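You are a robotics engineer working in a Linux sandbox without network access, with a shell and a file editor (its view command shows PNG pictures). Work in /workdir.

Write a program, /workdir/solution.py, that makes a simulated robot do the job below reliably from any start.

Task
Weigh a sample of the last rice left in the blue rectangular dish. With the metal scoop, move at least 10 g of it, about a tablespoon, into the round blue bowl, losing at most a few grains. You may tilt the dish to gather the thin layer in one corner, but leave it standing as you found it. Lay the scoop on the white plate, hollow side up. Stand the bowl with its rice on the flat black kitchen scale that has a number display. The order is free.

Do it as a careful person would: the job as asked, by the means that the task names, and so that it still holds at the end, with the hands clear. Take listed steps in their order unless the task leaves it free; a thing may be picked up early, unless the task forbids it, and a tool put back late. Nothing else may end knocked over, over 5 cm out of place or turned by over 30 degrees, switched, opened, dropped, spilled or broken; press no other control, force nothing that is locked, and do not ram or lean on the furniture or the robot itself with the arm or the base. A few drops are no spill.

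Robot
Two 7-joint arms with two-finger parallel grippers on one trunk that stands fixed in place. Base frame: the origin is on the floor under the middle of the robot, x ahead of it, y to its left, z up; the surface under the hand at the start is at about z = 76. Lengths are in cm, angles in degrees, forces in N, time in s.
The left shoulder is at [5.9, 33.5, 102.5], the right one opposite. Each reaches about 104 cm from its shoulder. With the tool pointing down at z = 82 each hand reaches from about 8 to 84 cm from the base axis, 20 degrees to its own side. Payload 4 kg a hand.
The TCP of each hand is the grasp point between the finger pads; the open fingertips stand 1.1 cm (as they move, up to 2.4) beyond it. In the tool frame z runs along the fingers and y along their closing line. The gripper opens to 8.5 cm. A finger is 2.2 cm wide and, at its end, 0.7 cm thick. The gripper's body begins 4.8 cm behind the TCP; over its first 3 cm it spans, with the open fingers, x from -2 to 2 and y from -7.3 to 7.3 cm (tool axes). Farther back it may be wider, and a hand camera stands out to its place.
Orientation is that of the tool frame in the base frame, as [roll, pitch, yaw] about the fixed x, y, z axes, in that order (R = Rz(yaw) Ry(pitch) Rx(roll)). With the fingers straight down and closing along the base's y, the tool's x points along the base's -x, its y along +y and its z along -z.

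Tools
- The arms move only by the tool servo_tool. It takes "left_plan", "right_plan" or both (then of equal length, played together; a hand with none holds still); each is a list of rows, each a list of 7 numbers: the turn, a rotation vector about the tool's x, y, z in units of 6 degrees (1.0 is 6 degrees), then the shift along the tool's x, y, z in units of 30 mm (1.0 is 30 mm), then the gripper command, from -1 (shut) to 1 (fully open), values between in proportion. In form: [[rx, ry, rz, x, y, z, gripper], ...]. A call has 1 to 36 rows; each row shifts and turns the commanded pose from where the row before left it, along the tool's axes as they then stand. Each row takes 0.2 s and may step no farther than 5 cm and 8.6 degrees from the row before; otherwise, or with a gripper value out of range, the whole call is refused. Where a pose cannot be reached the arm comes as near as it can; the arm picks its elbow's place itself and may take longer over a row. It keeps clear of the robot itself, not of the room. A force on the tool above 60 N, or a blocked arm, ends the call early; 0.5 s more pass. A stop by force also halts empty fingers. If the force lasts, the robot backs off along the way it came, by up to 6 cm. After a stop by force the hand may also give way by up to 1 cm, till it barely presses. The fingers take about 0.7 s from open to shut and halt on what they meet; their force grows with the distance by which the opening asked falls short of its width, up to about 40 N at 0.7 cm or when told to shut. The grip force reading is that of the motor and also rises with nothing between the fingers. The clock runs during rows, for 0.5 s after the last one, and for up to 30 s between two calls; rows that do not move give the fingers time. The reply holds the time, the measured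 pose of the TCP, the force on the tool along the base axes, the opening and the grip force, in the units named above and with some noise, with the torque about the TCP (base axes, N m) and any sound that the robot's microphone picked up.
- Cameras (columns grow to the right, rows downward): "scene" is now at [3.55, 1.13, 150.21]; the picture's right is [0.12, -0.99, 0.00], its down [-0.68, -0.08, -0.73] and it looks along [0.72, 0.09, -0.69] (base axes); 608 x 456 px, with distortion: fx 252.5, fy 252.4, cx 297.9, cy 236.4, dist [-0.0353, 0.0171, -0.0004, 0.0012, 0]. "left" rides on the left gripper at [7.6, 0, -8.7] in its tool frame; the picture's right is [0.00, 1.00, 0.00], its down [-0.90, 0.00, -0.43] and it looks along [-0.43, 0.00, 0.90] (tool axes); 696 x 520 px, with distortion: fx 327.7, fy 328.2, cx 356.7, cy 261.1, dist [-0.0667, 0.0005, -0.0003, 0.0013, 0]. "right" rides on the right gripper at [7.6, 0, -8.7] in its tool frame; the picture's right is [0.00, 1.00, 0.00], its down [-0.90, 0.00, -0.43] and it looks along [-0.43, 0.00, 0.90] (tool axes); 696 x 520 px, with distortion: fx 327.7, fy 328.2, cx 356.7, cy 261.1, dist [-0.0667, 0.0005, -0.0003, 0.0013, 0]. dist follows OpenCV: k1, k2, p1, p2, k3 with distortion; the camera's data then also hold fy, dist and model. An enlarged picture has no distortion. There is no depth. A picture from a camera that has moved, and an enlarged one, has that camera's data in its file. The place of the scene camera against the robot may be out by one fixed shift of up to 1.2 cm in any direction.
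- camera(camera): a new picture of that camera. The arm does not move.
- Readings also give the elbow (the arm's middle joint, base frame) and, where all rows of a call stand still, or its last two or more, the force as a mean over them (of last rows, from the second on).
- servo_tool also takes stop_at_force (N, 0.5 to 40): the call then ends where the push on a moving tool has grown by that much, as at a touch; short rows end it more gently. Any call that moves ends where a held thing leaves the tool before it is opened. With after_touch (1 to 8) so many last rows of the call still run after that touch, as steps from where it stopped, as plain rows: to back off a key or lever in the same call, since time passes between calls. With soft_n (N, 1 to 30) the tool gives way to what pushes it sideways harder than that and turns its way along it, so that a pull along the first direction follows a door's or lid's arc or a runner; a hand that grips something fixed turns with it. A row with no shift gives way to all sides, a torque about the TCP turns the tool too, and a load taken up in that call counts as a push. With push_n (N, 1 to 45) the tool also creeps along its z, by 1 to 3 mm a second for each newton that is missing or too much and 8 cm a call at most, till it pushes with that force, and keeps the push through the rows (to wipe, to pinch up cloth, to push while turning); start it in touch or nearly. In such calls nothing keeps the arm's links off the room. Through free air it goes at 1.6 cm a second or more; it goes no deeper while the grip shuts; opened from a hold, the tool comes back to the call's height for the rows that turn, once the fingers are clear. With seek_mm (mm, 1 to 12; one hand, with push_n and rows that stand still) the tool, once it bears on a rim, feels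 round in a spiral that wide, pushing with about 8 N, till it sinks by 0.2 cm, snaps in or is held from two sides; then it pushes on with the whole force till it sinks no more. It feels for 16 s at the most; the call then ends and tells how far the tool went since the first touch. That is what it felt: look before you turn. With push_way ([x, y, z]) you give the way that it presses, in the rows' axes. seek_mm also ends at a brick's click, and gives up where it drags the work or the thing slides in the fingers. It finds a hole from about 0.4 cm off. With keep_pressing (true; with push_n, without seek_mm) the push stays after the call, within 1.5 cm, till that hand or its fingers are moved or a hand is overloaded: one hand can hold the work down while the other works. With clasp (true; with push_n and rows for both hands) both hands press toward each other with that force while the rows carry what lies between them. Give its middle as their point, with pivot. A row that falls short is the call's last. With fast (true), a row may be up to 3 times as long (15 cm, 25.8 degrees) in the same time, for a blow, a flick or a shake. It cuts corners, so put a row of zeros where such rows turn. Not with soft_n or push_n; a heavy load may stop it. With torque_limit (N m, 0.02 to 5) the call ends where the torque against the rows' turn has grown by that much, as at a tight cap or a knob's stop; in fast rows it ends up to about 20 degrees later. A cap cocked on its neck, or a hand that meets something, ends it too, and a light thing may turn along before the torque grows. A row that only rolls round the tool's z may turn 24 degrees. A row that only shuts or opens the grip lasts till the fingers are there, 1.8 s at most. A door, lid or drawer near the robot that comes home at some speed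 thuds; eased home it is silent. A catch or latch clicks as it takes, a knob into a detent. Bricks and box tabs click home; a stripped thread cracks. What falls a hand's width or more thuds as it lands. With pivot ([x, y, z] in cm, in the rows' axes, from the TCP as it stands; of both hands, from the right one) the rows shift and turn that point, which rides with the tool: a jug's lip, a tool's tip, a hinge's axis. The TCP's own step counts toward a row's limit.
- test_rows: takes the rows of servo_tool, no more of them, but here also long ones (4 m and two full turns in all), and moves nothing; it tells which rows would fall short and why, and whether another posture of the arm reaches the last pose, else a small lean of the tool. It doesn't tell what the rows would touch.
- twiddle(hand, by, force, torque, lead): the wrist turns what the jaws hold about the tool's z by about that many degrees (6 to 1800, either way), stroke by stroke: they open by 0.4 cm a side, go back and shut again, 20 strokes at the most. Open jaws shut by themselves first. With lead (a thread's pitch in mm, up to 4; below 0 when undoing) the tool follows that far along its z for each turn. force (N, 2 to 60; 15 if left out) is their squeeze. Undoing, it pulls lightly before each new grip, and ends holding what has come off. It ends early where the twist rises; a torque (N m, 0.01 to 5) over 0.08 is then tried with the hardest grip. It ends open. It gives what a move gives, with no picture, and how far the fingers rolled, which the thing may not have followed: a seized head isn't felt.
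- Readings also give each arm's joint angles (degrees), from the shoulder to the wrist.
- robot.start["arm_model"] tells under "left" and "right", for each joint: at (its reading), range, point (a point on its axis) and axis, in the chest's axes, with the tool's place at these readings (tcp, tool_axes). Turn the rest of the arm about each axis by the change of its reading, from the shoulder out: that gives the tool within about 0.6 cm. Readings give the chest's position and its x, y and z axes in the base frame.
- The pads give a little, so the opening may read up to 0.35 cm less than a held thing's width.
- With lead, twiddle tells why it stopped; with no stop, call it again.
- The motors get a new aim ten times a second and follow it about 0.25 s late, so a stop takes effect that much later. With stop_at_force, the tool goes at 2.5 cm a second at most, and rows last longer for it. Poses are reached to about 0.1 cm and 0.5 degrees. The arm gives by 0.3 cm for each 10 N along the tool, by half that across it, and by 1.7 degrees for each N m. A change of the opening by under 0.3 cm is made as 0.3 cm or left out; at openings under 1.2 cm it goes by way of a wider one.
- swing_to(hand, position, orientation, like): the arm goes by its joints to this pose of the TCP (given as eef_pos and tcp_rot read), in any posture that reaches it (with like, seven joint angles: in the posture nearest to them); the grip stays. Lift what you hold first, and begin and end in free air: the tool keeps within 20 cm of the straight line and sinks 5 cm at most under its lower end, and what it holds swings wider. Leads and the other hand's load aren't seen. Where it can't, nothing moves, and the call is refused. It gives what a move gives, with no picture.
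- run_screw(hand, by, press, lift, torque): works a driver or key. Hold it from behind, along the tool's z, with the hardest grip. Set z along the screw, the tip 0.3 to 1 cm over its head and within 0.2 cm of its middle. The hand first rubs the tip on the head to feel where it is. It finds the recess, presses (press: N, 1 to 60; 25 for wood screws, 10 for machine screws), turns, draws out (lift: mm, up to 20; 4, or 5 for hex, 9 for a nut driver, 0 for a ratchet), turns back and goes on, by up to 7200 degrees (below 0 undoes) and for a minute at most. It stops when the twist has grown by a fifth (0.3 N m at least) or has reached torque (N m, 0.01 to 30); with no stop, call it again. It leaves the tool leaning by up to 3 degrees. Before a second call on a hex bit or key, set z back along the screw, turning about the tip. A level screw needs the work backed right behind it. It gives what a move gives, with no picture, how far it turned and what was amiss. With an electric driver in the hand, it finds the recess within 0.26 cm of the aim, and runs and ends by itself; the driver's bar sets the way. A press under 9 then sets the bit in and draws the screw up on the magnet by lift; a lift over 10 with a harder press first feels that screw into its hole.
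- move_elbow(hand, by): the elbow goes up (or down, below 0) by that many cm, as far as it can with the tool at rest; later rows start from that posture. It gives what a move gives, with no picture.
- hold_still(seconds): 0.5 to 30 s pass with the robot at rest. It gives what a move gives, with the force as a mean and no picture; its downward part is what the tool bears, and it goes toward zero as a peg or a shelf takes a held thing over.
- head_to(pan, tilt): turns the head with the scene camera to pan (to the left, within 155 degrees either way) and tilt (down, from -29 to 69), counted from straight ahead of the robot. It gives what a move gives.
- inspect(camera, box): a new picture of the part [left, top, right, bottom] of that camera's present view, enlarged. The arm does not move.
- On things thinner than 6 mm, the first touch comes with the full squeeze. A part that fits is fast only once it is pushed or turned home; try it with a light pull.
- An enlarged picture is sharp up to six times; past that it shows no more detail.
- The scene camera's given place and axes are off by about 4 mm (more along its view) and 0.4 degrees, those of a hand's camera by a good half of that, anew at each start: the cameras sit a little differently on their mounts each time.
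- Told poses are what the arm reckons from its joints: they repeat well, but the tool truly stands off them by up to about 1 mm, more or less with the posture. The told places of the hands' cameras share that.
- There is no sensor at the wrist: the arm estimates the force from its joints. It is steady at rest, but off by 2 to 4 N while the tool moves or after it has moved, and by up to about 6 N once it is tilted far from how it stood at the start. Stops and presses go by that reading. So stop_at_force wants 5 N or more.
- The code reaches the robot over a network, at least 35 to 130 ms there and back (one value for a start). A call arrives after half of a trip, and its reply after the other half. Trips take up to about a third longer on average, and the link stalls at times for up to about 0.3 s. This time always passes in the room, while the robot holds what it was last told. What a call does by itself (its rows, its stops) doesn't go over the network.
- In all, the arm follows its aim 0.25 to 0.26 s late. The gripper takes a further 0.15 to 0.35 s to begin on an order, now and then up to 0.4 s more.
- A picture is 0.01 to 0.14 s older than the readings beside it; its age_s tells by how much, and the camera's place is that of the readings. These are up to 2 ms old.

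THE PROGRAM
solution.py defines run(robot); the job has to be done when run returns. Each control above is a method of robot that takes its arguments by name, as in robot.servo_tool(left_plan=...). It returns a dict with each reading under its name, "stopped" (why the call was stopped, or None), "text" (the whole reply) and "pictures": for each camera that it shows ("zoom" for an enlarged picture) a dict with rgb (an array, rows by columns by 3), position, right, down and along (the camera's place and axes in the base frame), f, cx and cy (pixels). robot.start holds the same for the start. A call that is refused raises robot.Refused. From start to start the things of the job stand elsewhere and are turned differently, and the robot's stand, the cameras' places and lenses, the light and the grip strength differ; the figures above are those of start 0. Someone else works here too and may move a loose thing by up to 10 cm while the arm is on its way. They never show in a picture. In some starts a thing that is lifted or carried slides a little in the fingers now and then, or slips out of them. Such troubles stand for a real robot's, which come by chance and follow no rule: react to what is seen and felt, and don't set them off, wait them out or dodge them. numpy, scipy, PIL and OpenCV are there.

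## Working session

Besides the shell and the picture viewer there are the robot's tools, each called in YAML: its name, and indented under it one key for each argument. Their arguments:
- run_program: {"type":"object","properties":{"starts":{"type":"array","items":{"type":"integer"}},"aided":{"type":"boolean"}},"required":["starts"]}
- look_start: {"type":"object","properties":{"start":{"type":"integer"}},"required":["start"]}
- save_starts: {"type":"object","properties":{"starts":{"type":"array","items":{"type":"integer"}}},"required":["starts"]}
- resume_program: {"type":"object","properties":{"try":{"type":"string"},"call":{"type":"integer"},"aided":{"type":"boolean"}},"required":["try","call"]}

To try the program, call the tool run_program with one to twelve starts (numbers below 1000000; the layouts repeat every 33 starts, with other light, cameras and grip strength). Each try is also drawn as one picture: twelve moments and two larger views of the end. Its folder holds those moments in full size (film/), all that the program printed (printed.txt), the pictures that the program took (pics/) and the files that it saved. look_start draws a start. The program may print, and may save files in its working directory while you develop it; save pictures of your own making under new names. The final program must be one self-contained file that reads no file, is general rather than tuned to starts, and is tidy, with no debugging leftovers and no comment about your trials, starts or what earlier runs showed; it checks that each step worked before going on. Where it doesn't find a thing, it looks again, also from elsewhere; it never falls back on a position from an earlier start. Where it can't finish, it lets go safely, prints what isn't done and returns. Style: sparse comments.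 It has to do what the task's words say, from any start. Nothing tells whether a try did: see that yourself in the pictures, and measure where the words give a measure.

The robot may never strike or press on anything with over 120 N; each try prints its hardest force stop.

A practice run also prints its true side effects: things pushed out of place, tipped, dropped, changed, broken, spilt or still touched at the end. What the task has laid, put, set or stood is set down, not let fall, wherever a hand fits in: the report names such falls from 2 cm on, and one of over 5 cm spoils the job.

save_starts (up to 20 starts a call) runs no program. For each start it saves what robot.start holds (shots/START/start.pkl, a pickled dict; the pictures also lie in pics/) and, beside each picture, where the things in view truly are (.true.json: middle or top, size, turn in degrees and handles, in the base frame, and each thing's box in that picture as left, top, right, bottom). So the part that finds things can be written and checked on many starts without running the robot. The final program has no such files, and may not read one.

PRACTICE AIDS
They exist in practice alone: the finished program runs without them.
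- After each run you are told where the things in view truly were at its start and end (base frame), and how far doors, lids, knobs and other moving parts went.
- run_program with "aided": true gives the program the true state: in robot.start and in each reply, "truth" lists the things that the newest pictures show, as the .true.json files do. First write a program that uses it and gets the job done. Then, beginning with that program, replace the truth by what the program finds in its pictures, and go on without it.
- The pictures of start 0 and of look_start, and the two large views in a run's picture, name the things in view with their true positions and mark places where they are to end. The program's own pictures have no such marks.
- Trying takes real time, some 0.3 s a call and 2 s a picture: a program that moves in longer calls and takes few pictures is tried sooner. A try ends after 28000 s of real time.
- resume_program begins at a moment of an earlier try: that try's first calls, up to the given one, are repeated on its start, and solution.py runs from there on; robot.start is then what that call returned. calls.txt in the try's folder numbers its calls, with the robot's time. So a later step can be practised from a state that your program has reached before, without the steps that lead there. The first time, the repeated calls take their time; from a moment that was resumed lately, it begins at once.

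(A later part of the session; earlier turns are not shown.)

run_program:
  starts: [302,303,304,305,306,307,308,309,310,311,312,313]

```text
start 302: the program ran to its end; ended at 210 s after 112 calls; force stops 0; side effects: none; picture: runs/030_start302/film.png
truly, at the start (base frame, cm): flour scoop middle [63.8, 29.3, 78.1], turned 25.0 degrees; oven dish middle [59.0, 7.0, 79.0], turned 90.0 degrees; cereal bowl middle [61.8, -22.2, 79.4], turned -176.0 degrees; side plate middle [60.2, 56.0, 77.0], turned 50.0 degrees; kitchen scale pan top [66.6, -41.0, 77.8], turned -90.0 degrees; sandwich press plate middle [82.1, -7.0, 85.3], turned to -0.0 degrees (shut 0.0, open 100.0); kitchen scale middle [64.8, -41.0, 76.9], turned -90.0 degrees; slow cooker heat dial middle [76.1, 41.0, 81.2], turned to 210.0 degrees (shut 210.0, open 0.0); kitchen scale tare button middle [56.2, -46.5, 77.9], slid to -0.0 (shut 0.0, open 0.2); sandwich press middle [84.4, -7.0, 79.4], turned -90.0 degrees; slow cooker lid middle [89.1, 41.0, 96.5], turned -90.0 degrees
truly, at the end (base frame, cm): flour scoop middle [57.6, 56.8, 78.9], turned 170.0 degrees; oven dish middle [59.0, 7.0, 79.0], turned 90.0 degrees; cereal bowl middle [66.9, -41.2, 81.2], turned -175.0 degrees; side plate middle [60.2, 56.0, 77.0], turned 50.0 degrees; kitchen scale pan top [66.6, -41.0, 77.8], turned -90.0 degrees; kitchen scale tare button middle [56.2, -46.5, 77.9], slid to -0.0 (shut 0.0, open 0.2); kitchen scale middle [64.8, -41.0, 76.9], turned -90.0 degrees; rice tub middle [84.8, -41.0, 82.0], turned -90.0 degrees; induction plate heat dial middle [66.7, 81.0, 79.7], turned to 210.0 degrees (shut 210.0, open 0.0); sandwich press switch middle [70.7, -18.0, 78.8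], turned to -7.0 degrees (shut -7.0, open 7.0); slow cooker heat dial middle [76.1, 41.0, 81.2], turned to 210.0 degrees (shut 210.0, open 0.0)
truly, parts that move: sandwich press plate turns from 0 (shut) to 100 (open) degrees: -0 at the start, -0 to -0 on the way, -0 at the end; slow cooker heat dial turns from 210 (shut) to 0 (open) degrees: 210 at the start, 210 to 210 on the way, 210 at the end; kitchen scale tare button slides from 0 (shut) to 2 (open) mm: -0 at the start, -0 to -0 on the way, -0 at the end; sandwich press switch turns from -7 (shut) to 7 (open) degrees: -7 at the start, -7 to -7 on the way, -7 at the end; induction plate heat dial turns from 210 (shut) to 0 (open) degrees: 210 at the start, 210 to 210 on the way, 210 at the end
Setback: a move was stopped (stopped in row 4 (left hand): the held thing left the tool; the commanded pose is now the measured one).
Setback: a move was stopped (stopped in row 5 (left hand): the held thing left the tool; the commanded pose is now the measured one).

start 303: the program ran to its end; ended at 121 s after 64 calls; force stops 0; side effects: none; picture: runs/030_start303/film.png
truly, at the start (base frame, cm): flour scoop middle [60.0, 27.0, 78.1], turned -180.0 degrees; oven dish middle [59.0, 7.0, 79.0], turned 90.0 degrees; cereal bowl middle [60.9, -23.0, 79.4], turned 84.0 degrees; side plate middle [64.5, 45.2, 77.0], turned -5.0 degrees; kitchen scale pan top [66.6, -41.0, 77.8], turned -90.0 degrees; slow cooker heat dial middle [76.1, 41.0, 81.2], turned to 210.0 degrees (shut 210.0, open 0.0); sandwich press switch middle [70.7, -18.0, 78.8], turned to -7.0 degrees (shut -7.0, open 7.0); kitchen scale tare button middle [56.2, -46.5, 77.9], slid to -0.0 (shut 0.0, open 0.2); kitchen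 scale middle [64.8, -41.0, 76.9], turned -90.0 degrees; slow cooker lid middle [89.1, 41.0, 96.5], turned -90.0 degrees
truly, at the end (base frame, cm): flour scoop middle [62.1, 47.1, 78.9], turned 150.0 degrees; oven dish middle [59.0, 7.0, 79.0], turned 90.0 degrees; cereal bowl middle [66.5, -40.9, 81.2], turned 85.0 degrees; side plate middle [64.5, 45.2, 77.0], turned -5.0 degrees; kitchen scale pan top [66.6, -41.0, 77.8], turned -90.0 degrees; kitchen scale tare button middle [56.2, -46.5, 77.9], slid to -0.0 (shut 0.0, open 0.2); kitchen scale middle [64.8, -41.0, 76.9], turned -90.0 degrees; slow cooker heat dial middle [76.1, 41.0, 81.2], turned to 210.0 degrees (shut 210.0, open 0.0); rice tub middle [84.8, -41.0, 82.0], turned -90.0 degrees; slow cooker lid middle [89.1, 41.0, 96.5], turned -90.0 degrees; sandwich press switch middle [70.7, -18.0, 78.8], turned to -7.0 degrees (shut -7.0, open 7.0); induction plate heat dial middle [66.6, 81.1, 79.7], turned to 210.0 degrees (shut 210.0, open 0.0)
truly, parts that move: slow cooker heat dial turns from 210 (shut) to 0 (open) degrees: 210 at the start, 210 to 210 on the way, 210 at the end; sandwich press switch turns from -7 (shut) to 7 (open) degrees: -7 at the start, -7 to -7 on the way, -7 at the end; kitchen scale tare button slides from 0 (shut) to 2 (open) mm: -0 at the start, -0 to -0 on the way, -0 at the end; sandwich press plate turns from 0 (shut) to 100 (open) degrees: -0 at the start, -0 to -0 on the way, -0 at the end; induction plate heat dial turns from 210 (shut) to 0 (open) degrees: 210 at the start, 210 to 210 on the way, 210 at the end

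start 304: the program ran to its end; ended at 136 s after 72 calls; force stops 0; side effects: none; picture: runs/030_start304/film.png
truly, at the start (base frame, cm): flour scoop middle [60.0, 22.0, 78.1], turned 180.0 degrees; oven dish middle [59.0, 2.0, 79.0], turned 90.0 degrees; cereal bowl middle [53.1, -20.6, 79.4], turned 180.0 degrees; side plate middle [58.9, 53.0, 77.0], turned 168.0 degrees; kitchen scale pan top [66.6, -46.0, 77.8], turned -90.0 degrees; sandwich press switch middle [70.7, -23.0, 78.8], turned to -7.0 degrees (shut -7.0, open 7.0); slow cooker heat dial middle [76.1, 36.0, 81.2], turned to 210.0 degrees (shut 210.0, open 0.0); sandwich press plate middle [82.1, -12.0, 85.3], turned to -0.0 degrees (shut 0.0, open 100.0); kitchen scale middle [64.8, -46.0, 76.9], turned -90.0 degrees; kitchen scale tare button middle [56.2, -51.5, 77.9], slid to -0.0 (shut 0.0, open 0.2); slow cooker lid middle [89.1, 36.0, 96.5], turned -90.0 degrees; sandwich press middle [84.4, -12.0, 79.4], turned -90.0 degrees; slow cooker middle [89.1, 36.0, 85.0], turned -90.0 degrees
truly, at the end (base frame, cm): flour scoop middle [56.4, 54.6, 78.8], turned 161.0 degrees; oven dish middle [59.0, 1.9, 79.0], turned 90.0 degrees; cereal bowl middle [67.0, -46.1, 81.2], turned 179.0 degrees; side plate middle [58.9, 53.0, 77.0], turned 168.0 degrees; kitchen scale pan top [66.6, -46.0, 77.8], turned -90.0 degrees; kitchen scale tare button middle [56.2, -51.5, 77.9], slid to -0.0 (shut 0.0, open 0.2); kitchen scale middle [64.8, -46.0, 76.9], turned -90.0 degrees; induction plate heat dial middle [66.7, 76.0, 79.7], turned to 210.0 degrees (shut 210.0, open 0.0); rice tub middle [84.8, -46.0, 82.0], turned -90.0 degrees; sandwich press switch middle [70.7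, -23.0, 78.8], turned to -7.0 degrees (shut -7.0, open 7.0)
truly, parts that move: sandwich press switch turns from -7 (shut) to 7 (open) degrees: -7 at the start, -7 to -7 on the way, -7 at the end; slow cooker heat dial turns from 210 (shut) to 0 (open) degrees: 210 at the start, 210 to 210 on the way, 210 at the end; sandwich press plate turns from 0 (shut) to 100 (open) degrees: -0 at the start, -0 to -0 on the way, -0 at the end; kitchen scale tare button slides from 0 (shut) to 2 (open) mm: -0 at the start, -0 to -0 on the way, -0 at the end; induction plate heat dial turns from 210 (shut) to 0 (open) degrees: 210 at the start, 210 to 210 on the way, 210 at the end

start 305: the program ran to its end; ended at 135 s after 71 calls; force stops 0; side effects: none; picture: runs/030_start305/film.png
truly, at the start (base frame, cm): flour scoop middle [60.0, 32.0, 78.1], turned -180.0 degrees; oven dish middle [59.0, 12.0, 79.0], turned 90.0 degrees; cereal bowl middle [54.5, -13.9, 79.4], turned -18.0 degrees; side plate middle [58.4, 57.0, 77.0], turned 57.0 degrees; kitchen scale pan top [66.6, -36.0, 77.8], turned -90.0 degrees; sandwich press switch middle [70.7, -13.0, 78.8], turned to -7.0 degrees (shut -7.0, open 7.0); kitchen scale tare button middle [56.2, -41.5, 77.9], slid to -0.0 (shut 0.0, open 0.2); kitchen scale middle [64.8, -36.0, 76.9], turned -90.0 degrees; slow cooker heat dial middle [76.1, 46.0, 81.2], turned to 210.0 degrees (shut 210.0, open 0.0)
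truly, at the end (base frame, cm): flour scoop middle [55.8, 58.3, 78.9], turned 159.0 degrees; oven dish middle [59.0, 12.0, 79.0], turned 90.0 degrees; cereal bowl middle [66.7, -36.1, 81.2], turned -18.0 degrees; side plate middle [58.4, 57.0, 77.0], turned 57.0 degrees; kitchen scale pan top [66.6, -36.0, 77.8], turned -90.0 degrees; kitchen scale tare button middle [56.2, -41.5, 77.9], slid to -0.0 (shut 0.0, open 0.2); kitchen scale middle [64.8, -36.0, 76.9], turned -90.0 degrees; rice tub middle [84.8, -36.0, 82.0], turned -90.0 degrees; induction plate heat dial middle [66.6, 86.1, 79.7], turned to 210.0 degrees (shut 210.0, open 0.0); slow cooker heat dial middle [76.1, 46.0, 81.2], turned to 210.0 degrees (shut 210.0, open 0.0); sandwich press switch middle [70.7, -13.0, 78.8], turned to -7.0 degrees (shut -7.0, open 7.0)
truly, parts that move: sandwich press switch turns from -7 (shut) to 7 (open) degrees: -7 at the start, -7 to -7 on the way, -7 at the end; kitchen scale tare button slides from 0 (shut) to 2 (open) mm: -0 at the start, -0 to -0 on the way, -0 at the end; slow cooker heat dial turns from 210 (shut) to 0 (open) degrees: 210 at the start, 210 to 210 on the way, 210 at the end; sandwich press plate turns from 0 (shut) to 100 (open) degrees: -0 at the start, -0 to -0 on the way, -0 at the end; induction plate heat dial turns from 210 (shut) to 0 (open) degrees: 210 at the start, 210 to 210 on the way, 210 at the end

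start 306: the program ran to its end; ended at 138 s after 75 calls; force stops 0; side effects: none; picture: runs/030_start306/film.png
truly, at the start (base frame, cm): flour scoop middle [55.6, 28.5, 78.1], turned -178.0 degrees; oven dish middle [59.0, 7.0, 79.0], turned 90.0 degrees; cereal bowl middle [55.8, -19.8, 79.4], turned -86.0 degrees; side plate middle [62.0, 49.1, 77.0], turned -142.0 degrees; kitchen scale pan top [66.6, -41.0, 77.8], turned -90.0 degrees; sandwich press switch middle [70.7, -18.0, 78.8], turned to -7.0 degrees (shut -7.0, open 7.0); kitchen scale middle [64.8, -41.0, 76.9], turned -90.0 degrees; kitchen scale tare button middle [56.2, -46.5, 77.9], slid to -0.0 (shut 0.0, open 0.2); sandwich press plate middle [82.1, -7.0, 85.3], turned to -0.0 degrees (shut 0.0, open 100.0); slow cooker heat dial middle [76.1, 41.0, 81.2], turned to 210.0 degrees (shut 210.0, open 0.0); sandwich press middle [84.4, -7.0, 79.4], turned -90.0 degrees; rice tub middle [84.8, -41.0, 82.0], turned -90.0 degrees; slow cooker lid middle [89.1, 41.0, 96.5], turned -90.0 degrees
truly, at the end (base frame, cm): flour scoop middle [59.4, 50.8, 78.8], turned 160.0 degrees; oven dish middle [59.0, 7.0, 79.0], turned 90.0 degrees; cereal bowl middle [66.8, -41.1, 81.2], turned -89.0 degrees; side plate middle [62.0, 49.1, 77.0], turned -142.0 degrees; kitchen scale pan top [66.6, -41.0, 77.8], turned -90.0 degrees; kitchen scale tare button middle [56.2, -46.5, 77.9], slid to -0.0 (shut 0.0, open 0.2); kitchen scale middle [64.8, -41.0, 76.9], turned -90.0 degrees; slow cooker heat dial middle [76.1, 41.0, 81.2], turned to 210.0 degrees (shut 210.0, open 0.0); rice tub middle [84.8, -41.0, 82.0], turned -90.0 degrees; induction plate heat dial middle [66.6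, 81.1, 79.7], turned to 210.0 degrees (shut 210.0, open 0.0); slow cooker lid middle [89.1, 41.0, 96.5], turned -90.0 degrees; sandwich press switch middle [70.7, -18.0, 78.8], turned to -7.0 degrees (shut -7.0, open 7.0)
truly, parts that move: sandwich press switch turns from -7 (shut) to 7 (open) degrees: -7 at the start, -7 to -7 on the way, -7 at the end; kitchen scale tare button slides from 0 (shut) to 2 (open) mm: -0 at the start, -0 to -0 on the way, -0 at the end; sandwich press plate turns from 0 (shut) to 100 (open) degrees: -0 at the start, -0 to -0 on the way, -0 at the end; slow cooker heat dial turns from 210 (shut) to 0 (open) degrees: 210 at the start, 210 to 210 on the way, 210 at the end; induction plate heat dial turns from 210 (shut) to 0 (open) degrees: 210 at the start, 210 to 210 on the way, 210 at the end

start 307: the program ran to its end; ended at 124 s after 64 calls; force stops 0; side effects: none; picture: runs/030_start307/film.png
truly, at the start (base frame, cm): flour scoop middle [60.0, 27.0, 78.1], turned -180.0 degrees; oven dish middle [59.3, 4.7, 79.0], turned 83.0 degrees; cereal bowl middle [53.6, -18.7, 79.4], turned 90.0 degrees; side plate middle [55.4, 46.8, 77.0], turned -99.0 degrees; kitchen scale pan top [66.6, -41.0, 77.8], turned -90.0 degrees; sandwich press switch middle [70.7, -18.0, 78.8], turned to -7.0 degrees (shut -7.0, open 7.0); kitchen scale tare button middle [56.2, -46.5, 77.9], slid to -0.0 (shut 0.0, open 0.2); kitchen scale middle [64.8, -41.0, 76.9], turned -90.0 degrees; slow cooker heat dial middle [76.1, 41.0, 81.2], turned to 210.0 degrees (shut 210.0, open 0.0); sandwich press plate middle [82.1, -7.0, 85.3], turned to -0.0 degrees (shut 0.0, open 100.0); slow cooker lid middle [89.1, 41.0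, 96.5], turned -90.0 degrees
truly, at the end (base frame, cm): flour scoop middle [53.4, 48.7, 78.9], turned 151.0 degrees; oven dish middle [59.3, 4.7, 79.0], turned 83.0 degrees; cereal bowl middle [67.2, -41.3, 81.2], turned 92.0 degrees; side plate middle [55.4, 46.8, 77.0], turned -99.0 degrees; kitchen scale pan top [67.0, -41.3, 77.8], turned -89.0 degrees; kitchen scale tare button middle [56.6, -46.9, 77.9], slid to -0.0 (shut 0.0, open 0.2); kitchen scale middle [65.2, -41.3, 76.9], turned -89.0 degrees; rice tub middle [84.8, -41.0, 82.0], turned -90.0 degrees; slow cooker heat dial middle [76.1, 41.0, 81.2], turned to 210.0 degrees (shut 210.0, open 0.0); induction plate heat dial middle [66.6, 81.1, 79.7], turned to 210.0 degrees (shut 210.0, open 0.0); sandwich press switch middle [70.7, -18.0, 78.8], turned to -7.0 degrees (shut -7.0, open 7.0); slow cooker lid middle [89.1, 41.0, 96.5], turned -90.0 degrees
truly, parts that move: sandwich press switch turns from -7 (shut) to 7 (open) degrees: -7 at the start, -7 to -7 on the way, -7 at the end; kitchen scale tare button slides from 0 (shut) to 2 (open) mm: -0 at the start, -0 to -0 on the way, -0 at the end; slow cooker heat dial turns from 210 (shut) to 0 (open) degrees: 210 at the start, 210 to 210 on the way, 210 at the end; sandwich press plate turns from 0 (shut) to 100 (open) degrees: -0 at the start, -0 to -0 on the way, -0 at the end; induction plate heat dial turns from 210 (shut) to 0 (open) degrees: 210 at the start, 210 to 210 on the way, 210 at the end

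start 308: the program ran to its end; ended at 123 s after 64 calls; force stops 0; side effects: none; picture: runs/030_start308/film.png
truly, at the start (base frame, cm): flour scoop middle [60.0, 27.0, 78.1], turned 180.0 degrees; oven dish middle [59.0, 7.0, 79.0], turned 90.0 degrees; cereal bowl middle [58.4, -18.0, 79.4], turned 122.0 degrees; side plate middle [59.9, 52.6, 77.0], turned -38.0 degrees; kitchen scale pan top [66.6, -41.0, 77.8], turned -90.0 degrees; slow cooker heat dial middle [76.1, 41.0, 81.2], turned to 210.0 degrees (shut 210.0, open 0.0); slow cooker lid middle [89.1, 41.0, 96.5], turned -90.0 degrees; slow cooker middle [89.1, 41.0, 85.0], turned -90.0 degrees; sandwich press switch middle [70.7, -18.0, 78.8], turned to -7.0 degrees (shut -7.0, open 7.0); kitchen scale tare button middle [56.2, -46.5, 77.9], slid to -0.0 (shut 0.0, open 0.2); kitchen scale middle [64.8, -41.0, 76.9], turned -90.0 degrees
truly, at the end (base frame, cm): flour scoop middle [57.7, 53.8, 79.0], turned 159.0 degrees; oven dish middle [59.0, 6.9, 79.0], turned 90.0 degrees; cereal bowl middle [66.7, -41.2, 81.2], turned 121.0 degrees; side plate middle [59.9, 52.6, 77.0], turned -38.0 degrees; kitchen scale pan top [66.6, -41.0, 77.8], turned -90.0 degrees; kitchen scale tare button middle [56.2, -46.5, 77.9], slid to -0.0 (shut 0.0, open 0.2); kitchen scale middle [64.8, -41.0, 76.9], turned -90.0 degrees; rice tub middle [84.8, -41.0, 82.0], turned -90.0 degrees; induction plate heat dial middle [66.7, 81.0, 79.7], turned to 210.0 degrees (shut 210.0, open 0.0); slow cooker heat dial middle [76.1, 41.0, 81.2], turned to 210.0 degrees (shut 210.0, open 0.0); sandwich press switch middle [70.7, -18.0, 78.8], turned to -7.0 degrees (shut -7.0, open 7.0)
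truly, parts that move: slow cooker heat dial turns from 210 (shut) to 0 (open) degrees: 210 at the start, 210 to 210 on the way, 210 at the end; sandwich press switch turns from -7 (shut) to 7 (open) degrees: -7 at the start, -7 to -7 on the way, -7 at the end; kitchen scale tare button slides from 0 (shut) to 2 (open) mm: -0 at the start, -0 to -0 on the way, -0 at the end; sandwich press plate turns from 0 (shut) to 100 (open) degrees: -0 at the start, -0 to -0 on the way, -0 at the end; induction plate heat dial turns from 210 (shut) to 0 (open) degrees: 210 at the start, 210 to 210 on the way, 210 at the end

start 309: the program ran to its end; ended at 141 s after 71 calls; force stops 0; side effects: none; picture: runs/030_start309/film.png
truly, at the start (base frame, cm): flour scoop middle [60.0, 32.0, 78.1], turned -180.0 degrees; oven dish middle [59.0, 12.0, 79.0], turned 90.0 degrees; cereal bowl middle [54.7, -14.5, 79.4], turned -139.0 degrees; side plate middle [57.1, 51.8, 77.0], turned 97.0 degrees; kitchen scale pan top [66.6, -36.0, 77.8], turned -90.0 degrees; sandwich press switch middle [70.7, -13.0, 78.8], turned to -7.0 degrees (shut -7.0, open 7.0); kitchen scale middle [64.8, -36.0, 76.9], turned -90.0 degrees; kitchen scale tare button middle [56.2, -41.5, 77.9], slid to -0.0 (shut 0.0, open 0.2); sandwich press plate middle [82.1, -2.0, 85.3], turned to -0.0 degrees (shut 0.0, open 100.0); slow cooker heat dial middle [76.1, 46.0, 81.2], turned to 210.0 degrees (shut 210.0, open 0.0); sandwich press middle [84.4, -2.0, 79.4], turned -90.0 degrees; rice tub middle [84.8, -36.0, 82.0], turned -90.0 degrees
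truly, at the end (base frame, cm): flour scoop middle [55.0, 53.5, 78.9], turned 150.0 degrees; oven dish middle [59.0, 12.0, 79.0], turned 90.0 degrees; cereal bowl middle [67.0, -35.9, 81.2], turned -138.0 degrees; side plate middle [57.1, 51.8, 77.0], turned 97.0 degrees; kitchen scale pan top [66.6, -36.0, 77.8], turned -90.0 degrees; kitchen scale tare button middle [56.2, -41.5, 77.9], slid to -0.0 (shut 0.0, open 0.2); kitchen scale middle [64.8, -36.0, 76.9], turned -90.0 degrees; rice tub middle [84.8, -36.0, 82.0], turned -90.0 degrees; slow cooker heat dial middle [76.1, 46.0, 81.2], turned to 210.0 degrees (shut 210.0, open 0.0); sandwich press switch middle [70.7, -13.0, 78.8], turned to -7.0 degrees (shut -7.0, open 7.0); induction plate heat dial middle [66.6, 86.1, 79.7], turned to 210.0 degrees (shut 210.0, open 0.0); slow cooker lid middle [89.1, 46.0, 96.5], turned -90.0 degrees
truly, parts that move: sandwich press switch turns from -7 (shut) to 7 (open) degrees: -7 at the start, -7 to -7 on the way, -7 at the end; kitchen scale tare button slides from 0 (shut) to 2 (open) mm: -0 at the start, -0 to -0 on the way, -0 at the end; sandwich press plate turns from 0 (shut) to 100 (open) degrees: -0 at the start, -0 to -0 on the way, -0 at the end; slow cooker heat dial turns from 210 (shut) to 0 (open) degrees: 210 at the start, 210 to 210 on the way, 210 at the end; induction plate heat dial turns from 210 (shut) to 0 (open) degrees: 210 at the start, 210 to 210 on the way, 210 at the end

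start 310: the program ran to its end; ended at 127 s after 64 calls; force stops 0; side effects: none; picture: runs/030_start310/film.png
truly, at the start (base frame, cm): flour scoop middle [60.0, 27.0, 78.1], turned 180.0 degrees; oven dish middle [59.0, 7.0, 79.0], turned 90.0 degrees; cereal bowl middle [58.6, -19.6, 79.4], turned 52.0 degrees; side plate middle [60.4, 55.6, 77.0], turned -8.0 degrees; kitchen scale pan top [66.6, -41.0, 77.8], turned -90.0 degrees; sandwich press switch middle [70.7, -18.0, 78.8], turned to -7.0 degrees (shut -7.0, open 7.0); kitchen scale middle [64.8, -41.0, 76.9], turned -90.0 degrees; kitchen scale tare button middle [56.2, -46.5, 77.9], slid to -0.0 (shut 0.0, open 0.2); sandwich press plate middle [82.1, -7.0, 85.3], turned to -0.0 degrees (shut 0.0, open 100.0); sandwich press middle [84.4, -7.0, 79.4], turned -90.0 degrees; rice tub middle [84.8, -41.0, 82.0], turned -90.0 degrees
truly, at the end (base frame, cm): flour scoop middle [57.8, 57.1, 78.9], turned 159.0 degrees; oven dish middle [59.0, 7.0, 79.0], turned 90.0 degrees; cereal bowl middle [66.6, -41.0, 81.2], turned 51.0 degrees; side plate middle [60.4, 55.6, 77.0], turned -9.0 degrees; kitchen scale pan top [66.6, -41.0, 77.8], turned -90.0 degrees; kitchen scale tare button middle [56.2, -46.5, 77.9], slid to -0.0 (shut 0.0, open 0.2); kitchen scale middle [64.8, -41.0, 76.9], turned -90.0 degrees; rice tub middle [84.8, -41.0, 82.0], turned -90.0 degrees; induction plate heat dial middle [66.7, 81.0, 79.7], turned to 210.0 degrees (shut 210.0, open 0.0); sandwich press switch middle [70.7, -18.0, 78.8], turned to -7.0 degrees (shut -7.0, open 7.0); slow cooker heat dial middle [76.1, 41.0, 81.2], turned to 210.0 degrees (shut 210.0, open 0.0)
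truly, parts that move: sandwich press switch turns from -7 (shut) to 7 (open) degrees: -7 at the start, -7 to -7 on the way, -7 at the end; kitchen scale tare button slides from 0 (shut) to 2 (open) mm: -0 at the start, -0 to -0 on the way, -0 at the end; sandwich press plate turns from 0 (shut) to 100 (open) degrees: -0 at the start, -0 to -0 on the way, -0 at the end; slow cooker heat dial turns from 210 (shut) to 0 (open) degrees: 210 at the start, 210 to 210 on the way, 210 at the end; induction plate heat dial turns from 210 (shut) to 0 (open) degrees: 210 at the start, 210 to 210 on the way, 210 at the end

start 311: the program ran to its end; ended at 124 s after 64 calls; force stops 0; side effects: none; picture: runs/030_start311/film.png
truly, at the start (base frame, cm): flour scoop middle [60.0, 27.0, 78.1], turned 180.0 degrees; oven dish middle [59.0, 7.0, 79.0], turned 90.0 degrees; cereal bowl middle [57.9, -21.9, 79.4], turned 3.0 degrees; side plate middle [57.2, 52.7, 77.0], turned 29.0 degrees; kitchen scale pan top [66.6, -41.0, 77.8], turned -90.0 degrees; slow cooker heat dial middle [76.1, 41.0, 81.2], turned to 210.0 degrees (shut 210.0, open 0.0); slow cooker lid middle [89.1, 41.0, 96.5], turned -90.0 degrees; slow cooker middle [89.1, 41.0, 85.0], turned -90.0 degrees; sandwich press switch middle [70.7, -18.0, 78.8], turned to -7.0 degrees (shut -7.0, open 7.0)
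truly, at the end (base frame, cm): flour scoop middle [54.9, 54.3, 78.9], turned 160.0 degrees; oven dish middle [59.0, 7.0, 79.0], turned 90.0 degrees; cereal bowl middle [66.9, -41.1, 81.2], turned 4.0 degrees; side plate middle [57.2, 52.7, 77.0], turned 29.0 degrees; kitchen scale pan top [66.6, -41.0, 77.8], turned -90.0 degrees; kitchen scale tare button middle [56.2, -46.5, 77.9], slid to -0.0 (shut 0.0, open 0.2); kitchen scale middle [64.8, -41.0, 76.9], turned -90.0 degrees; rice tub middle [84.8, -41.0, 82.0], turned -90.0 degrees; induction plate heat dial middle [66.7, 81.0, 79.7], turned to 210.0 degrees (shut 210.0, open 0.0); slow cooker heat dial middle [76.1, 41.0, 81.2], turned to 210.0 degrees (shut 210.0, open 0.0); sandwich press switch middle [70.7, -18.0, 78.8], turned to -7.0 degrees (shut -7.0, open 7.0)
truly, parts that move: slow cooker heat dial turns from 210 (shut) to 0 (open) degrees: 210 at the start, 210 to 210 on the way, 210 at the end; sandwich press switch turns from -7 (shut) to 7 (open) degrees: -7 at the start, -7 to -7 on the way, -7 at the end; sandwich press plate turns from 0 (shut) to 100 (open) degrees: -0 at the start, -0 to -0 on the way, -0 at the end; kitchen scale tare button slides from 0 (shut) to 2 (open) mm: -0 at the start, -0 to -0 on the way, -0 at the end; induction plate heat dial turns from 210 (shut) to 0 (open) degrees: 210 at the start, 210 to 210 on the way, 210 at the end

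start 312: the program ran to its end; ended at 149 s after 78 calls; force stops 0; side effects: none; picture: runs/030_start312/film.png
truly, at the start (base frame, cm): flour scoop middle [64.2, 42.2, 78.1], turned -175.0 degrees; oven dish middle [59.0, 12.0, 79.0], turned 90.0 degrees; cereal bowl middle [60.5, -15.3, 79.4], turned -162.0 degrees; side plate middle [59.5, 66.4, 77.0], turned 79.0 degrees; kitchen scale pan top [66.6, -36.0, 77.8], turned -90.0 degrees; sandwich press switch middle [70.7, -13.0, 78.8], turned to -7.0 degrees (shut -7.0, open 7.0); kitchen scale middle [64.8, -36.0, 76.9], turned -90.0 degrees; kitchen scale tare button middle [56.2, -41.5, 77.9], slid to -0.0 (shut 0.0, open 0.2); sandwich press plate middle [82.1, -2.0, 85.3], turned to -0.0 degrees (shut 0.0, open 100.0); sandwich press middle [84.4, -2.0, 79.4], turned -90.0 degrees; slow cooker heat dial middle [76.1, 46.0, 81.2], turned to 210.0 degrees (shut 210.0, open 0.0); rice tub middle [84.8, -36.0, 82.0], turned -90.0 degrees
truly, at the end (base frame, cm): flour scoop middle [56.7, 67.0, 78.9], turned 180.0 degrees; oven dish middle [59.0, 12.0, 79.0], turned 90.0 degrees; cereal bowl middle [66.9, -36.1, 81.2], turned -161.0 degrees; side plate middle [59.5, 66.4, 77.0], turned 79.0 degrees; kitchen scale pan top [66.6, -36.0, 77.8], turned -90.0 degrees; kitchen scale tare button middle [56.2, -41.5, 77.9], slid to -0.0 (shut 0.0, open 0.2); kitchen scale middle [64.8, -36.0, 76.9], turned -90.0 degrees; rice tub middle [84.8, -36.0, 82.0], turned -90.0 degrees; induction plate heat dial middle [66.6, 86.1, 79.7], turned to 210.0 degrees (shut 210.0, open 0.0); sandwich press switch middle [70.7, -13.0, 78.8], turned to -7.0 degrees (shut -7.0, open 7.0)
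truly, parts that move: sandwich press switch turns from -7 (shut) to 7 (open) degrees: -7 at the start, -7 to -7 on the way, -7 at the end; kitchen scale tare button slides from 0 (shut) to 2 (open) mm: -0 at the start, -0 to -0 on the way, -0 at the end; sandwich press plate turns from 0 (shut) to 100 (open) degrees: -0 at the start, -0 to -0 on the way, -0 at the end; slow cooker heat dial turns from 210 (shut) to 0 (open) degrees: 210 at the start, 210 to 210 on the way, 210 at the end; induction plate heat dial turns from 210 (shut) to 0 (open) degrees: 210 at the start, 210 to 210 on the way, 210 at the end

start 313: the program ran to its end; ended at 126 s after 64 calls; force stops 0; side effects: none; picture: runs/030_start313/film.png
truly, at the start (base frame, cm): flour scoop middle [60.0, 22.0, 78.1], turned -180.0 degrees; oven dish middle [59.0, 2.0, 79.0], turned 90.0 degrees; cereal bowl middle [58.0, -24.0, 79.4], turned 90.0 degrees; side plate middle [58.0, 41.0, 77.0], turned -176.0 degrees; kitchen scale pan top [66.6, -46.0, 77.8], turned -90.0 degrees; sandwich press switch middle [70.7, -23.0, 78.8], turned to -7.0 degrees (shut -7.0, open 7.0); kitchen scale tare button middle [56.2, -51.5, 77.9], slid to -0.0 (shut 0.0, open 0.2); kitchen scale middle [64.8, -46.0, 76.9], turned -90.0 degrees; slow cooker heat dial middle [76.1, 36.0, 81.2], turned to 210.0 degrees (shut 210.0, open 0.0); slow cooker lid middle [89.1, 36.0, 96.5], turned -90.0 degrees; sandwich press plate middle [82.1, -12.0, 85.3], turned to -0.0 degrees (shut 0.0, open 100.0)
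truly, at the end (base frame, cm): flour scoop middle [56.3, 43.1, 78.9], turned 140.0 degrees; oven dish middle [59.0, 2.0, 79.0], turned 90.0 degrees; cereal bowl middle [67.0, -46.1, 81.2], turned 90.0 degrees; side plate middle [58.0, 41.0, 77.0], turned -176.0 degrees; kitchen scale pan top [66.6, -46.0, 77.8], turned -90.0 degrees; kitchen scale tare button middle [56.2, -51.5, 77.9], slid to -0.0 (shut 0.0, open 0.2); kitchen scale middle [64.8, -46.0, 76.9], turned -90.0 degrees; slow cooker heat dial middle [76.1, 36.0, 81.2], turned to 210.0 degrees (shut 210.0, open 0.0); rice tub middle [84.8, -46.0, 82.0], turned -90.0 degrees; slow cooker lid middle [89.1, 36.0, 96.5], turned -90.0 degrees; induction plate heat dial middle [66.6, 76.1, 79.7], turned to 210.0 degrees (shut 210.0, open 0.0); sandwich press switch middle [70.7, -23.0, 78.8], turned to -7.0 degrees (shut -7.0, open 7.0)
truly, parts that move: sandwich press switch turns from -7 (shut) to 7 (open) degrees: -7 at the start, -7 to -7 on the way, -7 at the end; kitchen scale tare button slides from 0 (shut) to 2 (open) mm: -0 at the start, -0 to -0 on the way, -0 at the end; slow cooker heat dial turns from 210 (shut) to 0 (open) degrees: 210 at the start, 210 to 210 on the way, 210 at the end; sandwich press plate turns from 0 (shut) to 100 (open) degrees: -0 at the start, -0 to -0 on the way, -0 at the end; induction plate heat dial turns from 210 (shut) to 0 (open) degrees: 210 at the start, 210 to 210 on the way, 210 at the end
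```

```bash
cd /workdir; cat ends.py; python3 ends.py 030; ls runs/030_start302 runs/030_start302/film runs/030_start302/pics | head -80
```

```text
import sys,glob,cv2,numpy as np
# usage: ends.py RUN [starts] : the two large end views of each try
fs=sorted(glob.glob('/workdir/runs/%s_*/film.png'%sys.argv[1]))
if len(sys.argv)>2: fs=[f for f in fs if f.split('start')[-1].split('/')[0] in sys.argv[2:]]
ims=[]
for f in fs:
    im=cv2.imread(f)[600:]; im=np.hstack([im[40:300,53:587],im[0:260,760:1126]]).copy()
    cv2.putText(im,f.split('/')[-2],(5,22),0,0.7,(0,0,255),2); ims.append(im)
if len(ims)%2: ims.append(ims[0]*0)
cv2.imwrite('/workdir/v/a.png',np.vstack([np.hstack(ims[i:i+2]) for i in range(0,len(ims),2)]))
runs/030_start302:
calls.txt
film
film.png
pics
printed.txt
solution.py

runs/030_start302/film:
00_0s.png
01_14s.png
02_35s.png
03_50s.png
04_69s.png
05_82s.png
06_102s.png
07_120s.png
08_144s.png
09_163s.png
10_193s.png
11_210s.png

runs/030_start302/pics:
000_left.json
000_left.png
000_right.json
000_right.png
000_scene.json
000_scene.png
004_left.json
004_left.png
005_right.json
005_right.png
007_left.json
007_left.png
020_left.json
020_left.png
023_left.json
023_left.png
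029_left.json
029_left.png
032_left.json
032_left.png
046_left.json
046_left.png
050_left.json
050_left.png
056_left.json
056_left.png
066_left.json
066_left.png
069_left.json
069_left.png
072_left.json
072_left.png
075_left.json
075_left.png
077_left.json
077_left.png
082_left.json
082_left.png
084_left.json
084_left.png
085_zoom.json
085_zoom.png
090_left.json
090_left.png
094_zoom.json
094_zoom.png
096_left.json
096_left.png
101_left.json
101_left.png
103_left.json
103_left.png
104_zoom.json
104_zoom.png
108_left.json
108_left.png
112_zoom.json
```

View /workdir/v/a.png

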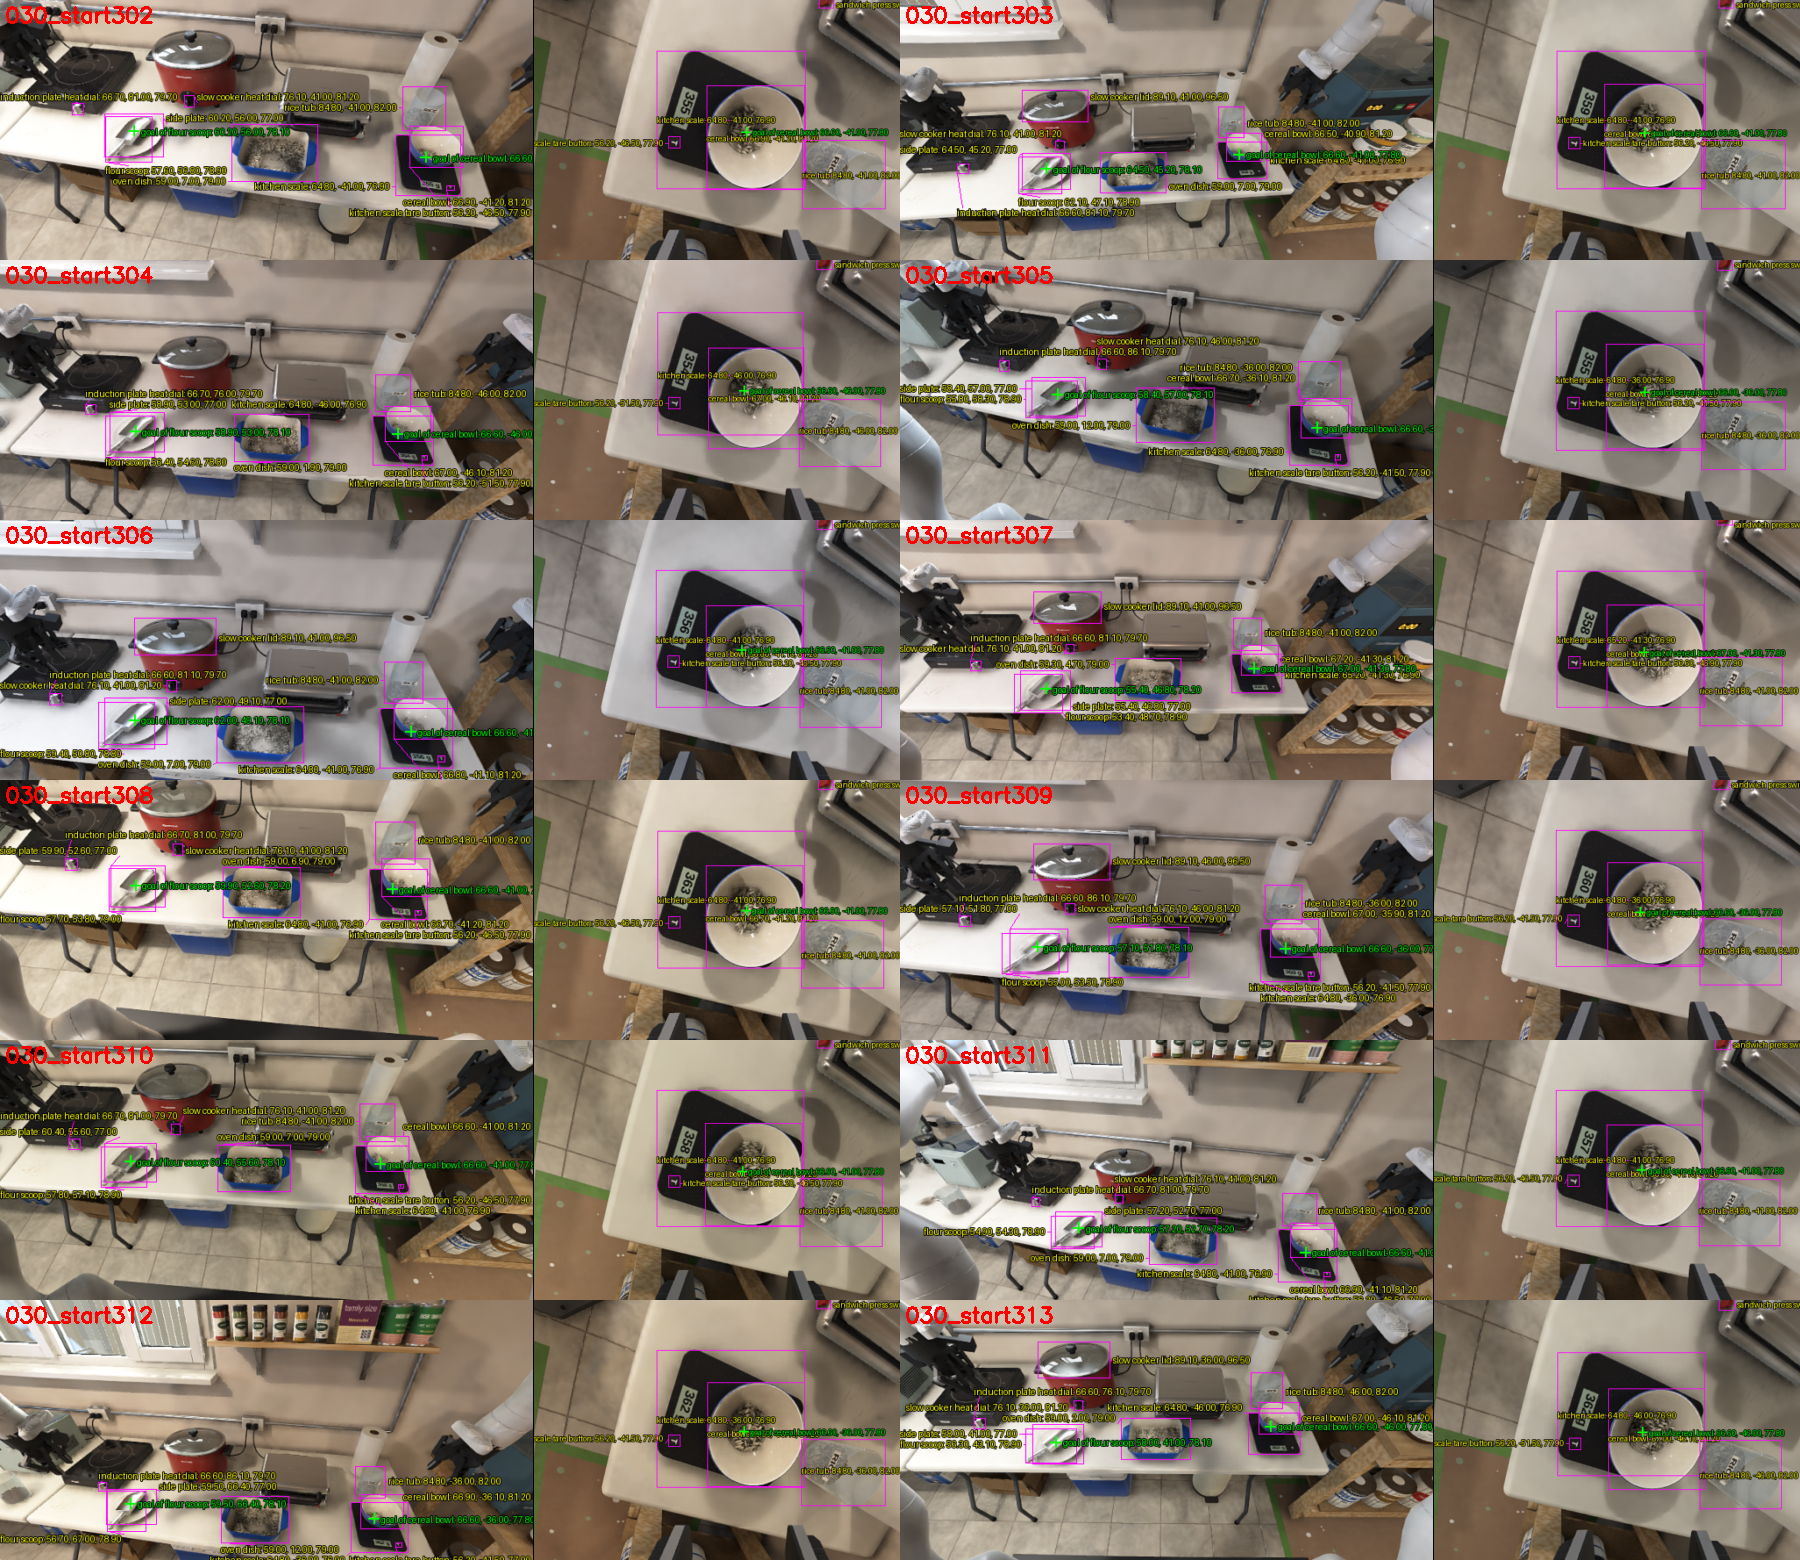

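```bash
cd /workdir && cat > chk.py <<'E'
import sys,glob,cv2,numpy as np
# last right picture (display), last left picture (plate), last zoom (table round the bowl)
rows=[]
for d in sorted(glob.glob('/workdir/runs/%s_start*'%sys.argv[1])):
    last=lambda k: cv2.imread(sorted(glob.glob(d+'/pics/*_%s.png'%k))[-1])
    r=last('right'); l=last('left'); z=last('zoom')
    r=cv2.rotate(cv2.resize(r[100:380,210:490],(300,300),interpolation=cv2.INTER_CUBIC),cv2.ROTATE_90_COUNTERCLOCKWISE)
    l=cv2.resize(l[110:370,226:486],(300,300),interpolation=cv2.INTER_CUBIC)
    z=cv2.resize(z,(400,300),interpolation=cv2.INTER_AREA)
    im=np.hstack([r,l,z]); cv2.putText(im,d[-3:],(5,22),0,0.7,(0,0,255),2); rows.append(im)
if len(rows)%2: rows.append(rows[0]*0)
cv2.imwrite('/workdir/v/a.png',np.vstack([np.hstack(rows[i:i+2]) for i in range(0,len(rows),2)]))
E
python3 chk.py 030; tail -22 runs/030_start307/calls.txt | cut -c1-200; ls runs/030_start307/pics | grep png | tail -6
```

```text
43 88.1 s camera
44 89.6 s servo_tool
45 91.2 s servo_tool
46 92.5 s servo_tool
47 94.1 s servo_tool
48 96.9 s servo_tool
49 97.0 s camera
50 104.0 s servo_tool
51 104.2 s camera
52 106.6 s servo_tool
53 106.7 s camera
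54 108.5 s servo_tool
55 110.1 s servo_tool
56 111.9 s servo_tool
57 115.5 s servo_tool
58 115.6 s camera
59 117.3 s servo_tool
60 119.0 s servo_tool
61 120.7 s servo_tool
62 122.1 s servo_tool
63 123.9 s servo_tool
64 124.0 s camera
056_left.png
063_left.png
066_right.png
068_right.png
074_right.png
082_right.png
```

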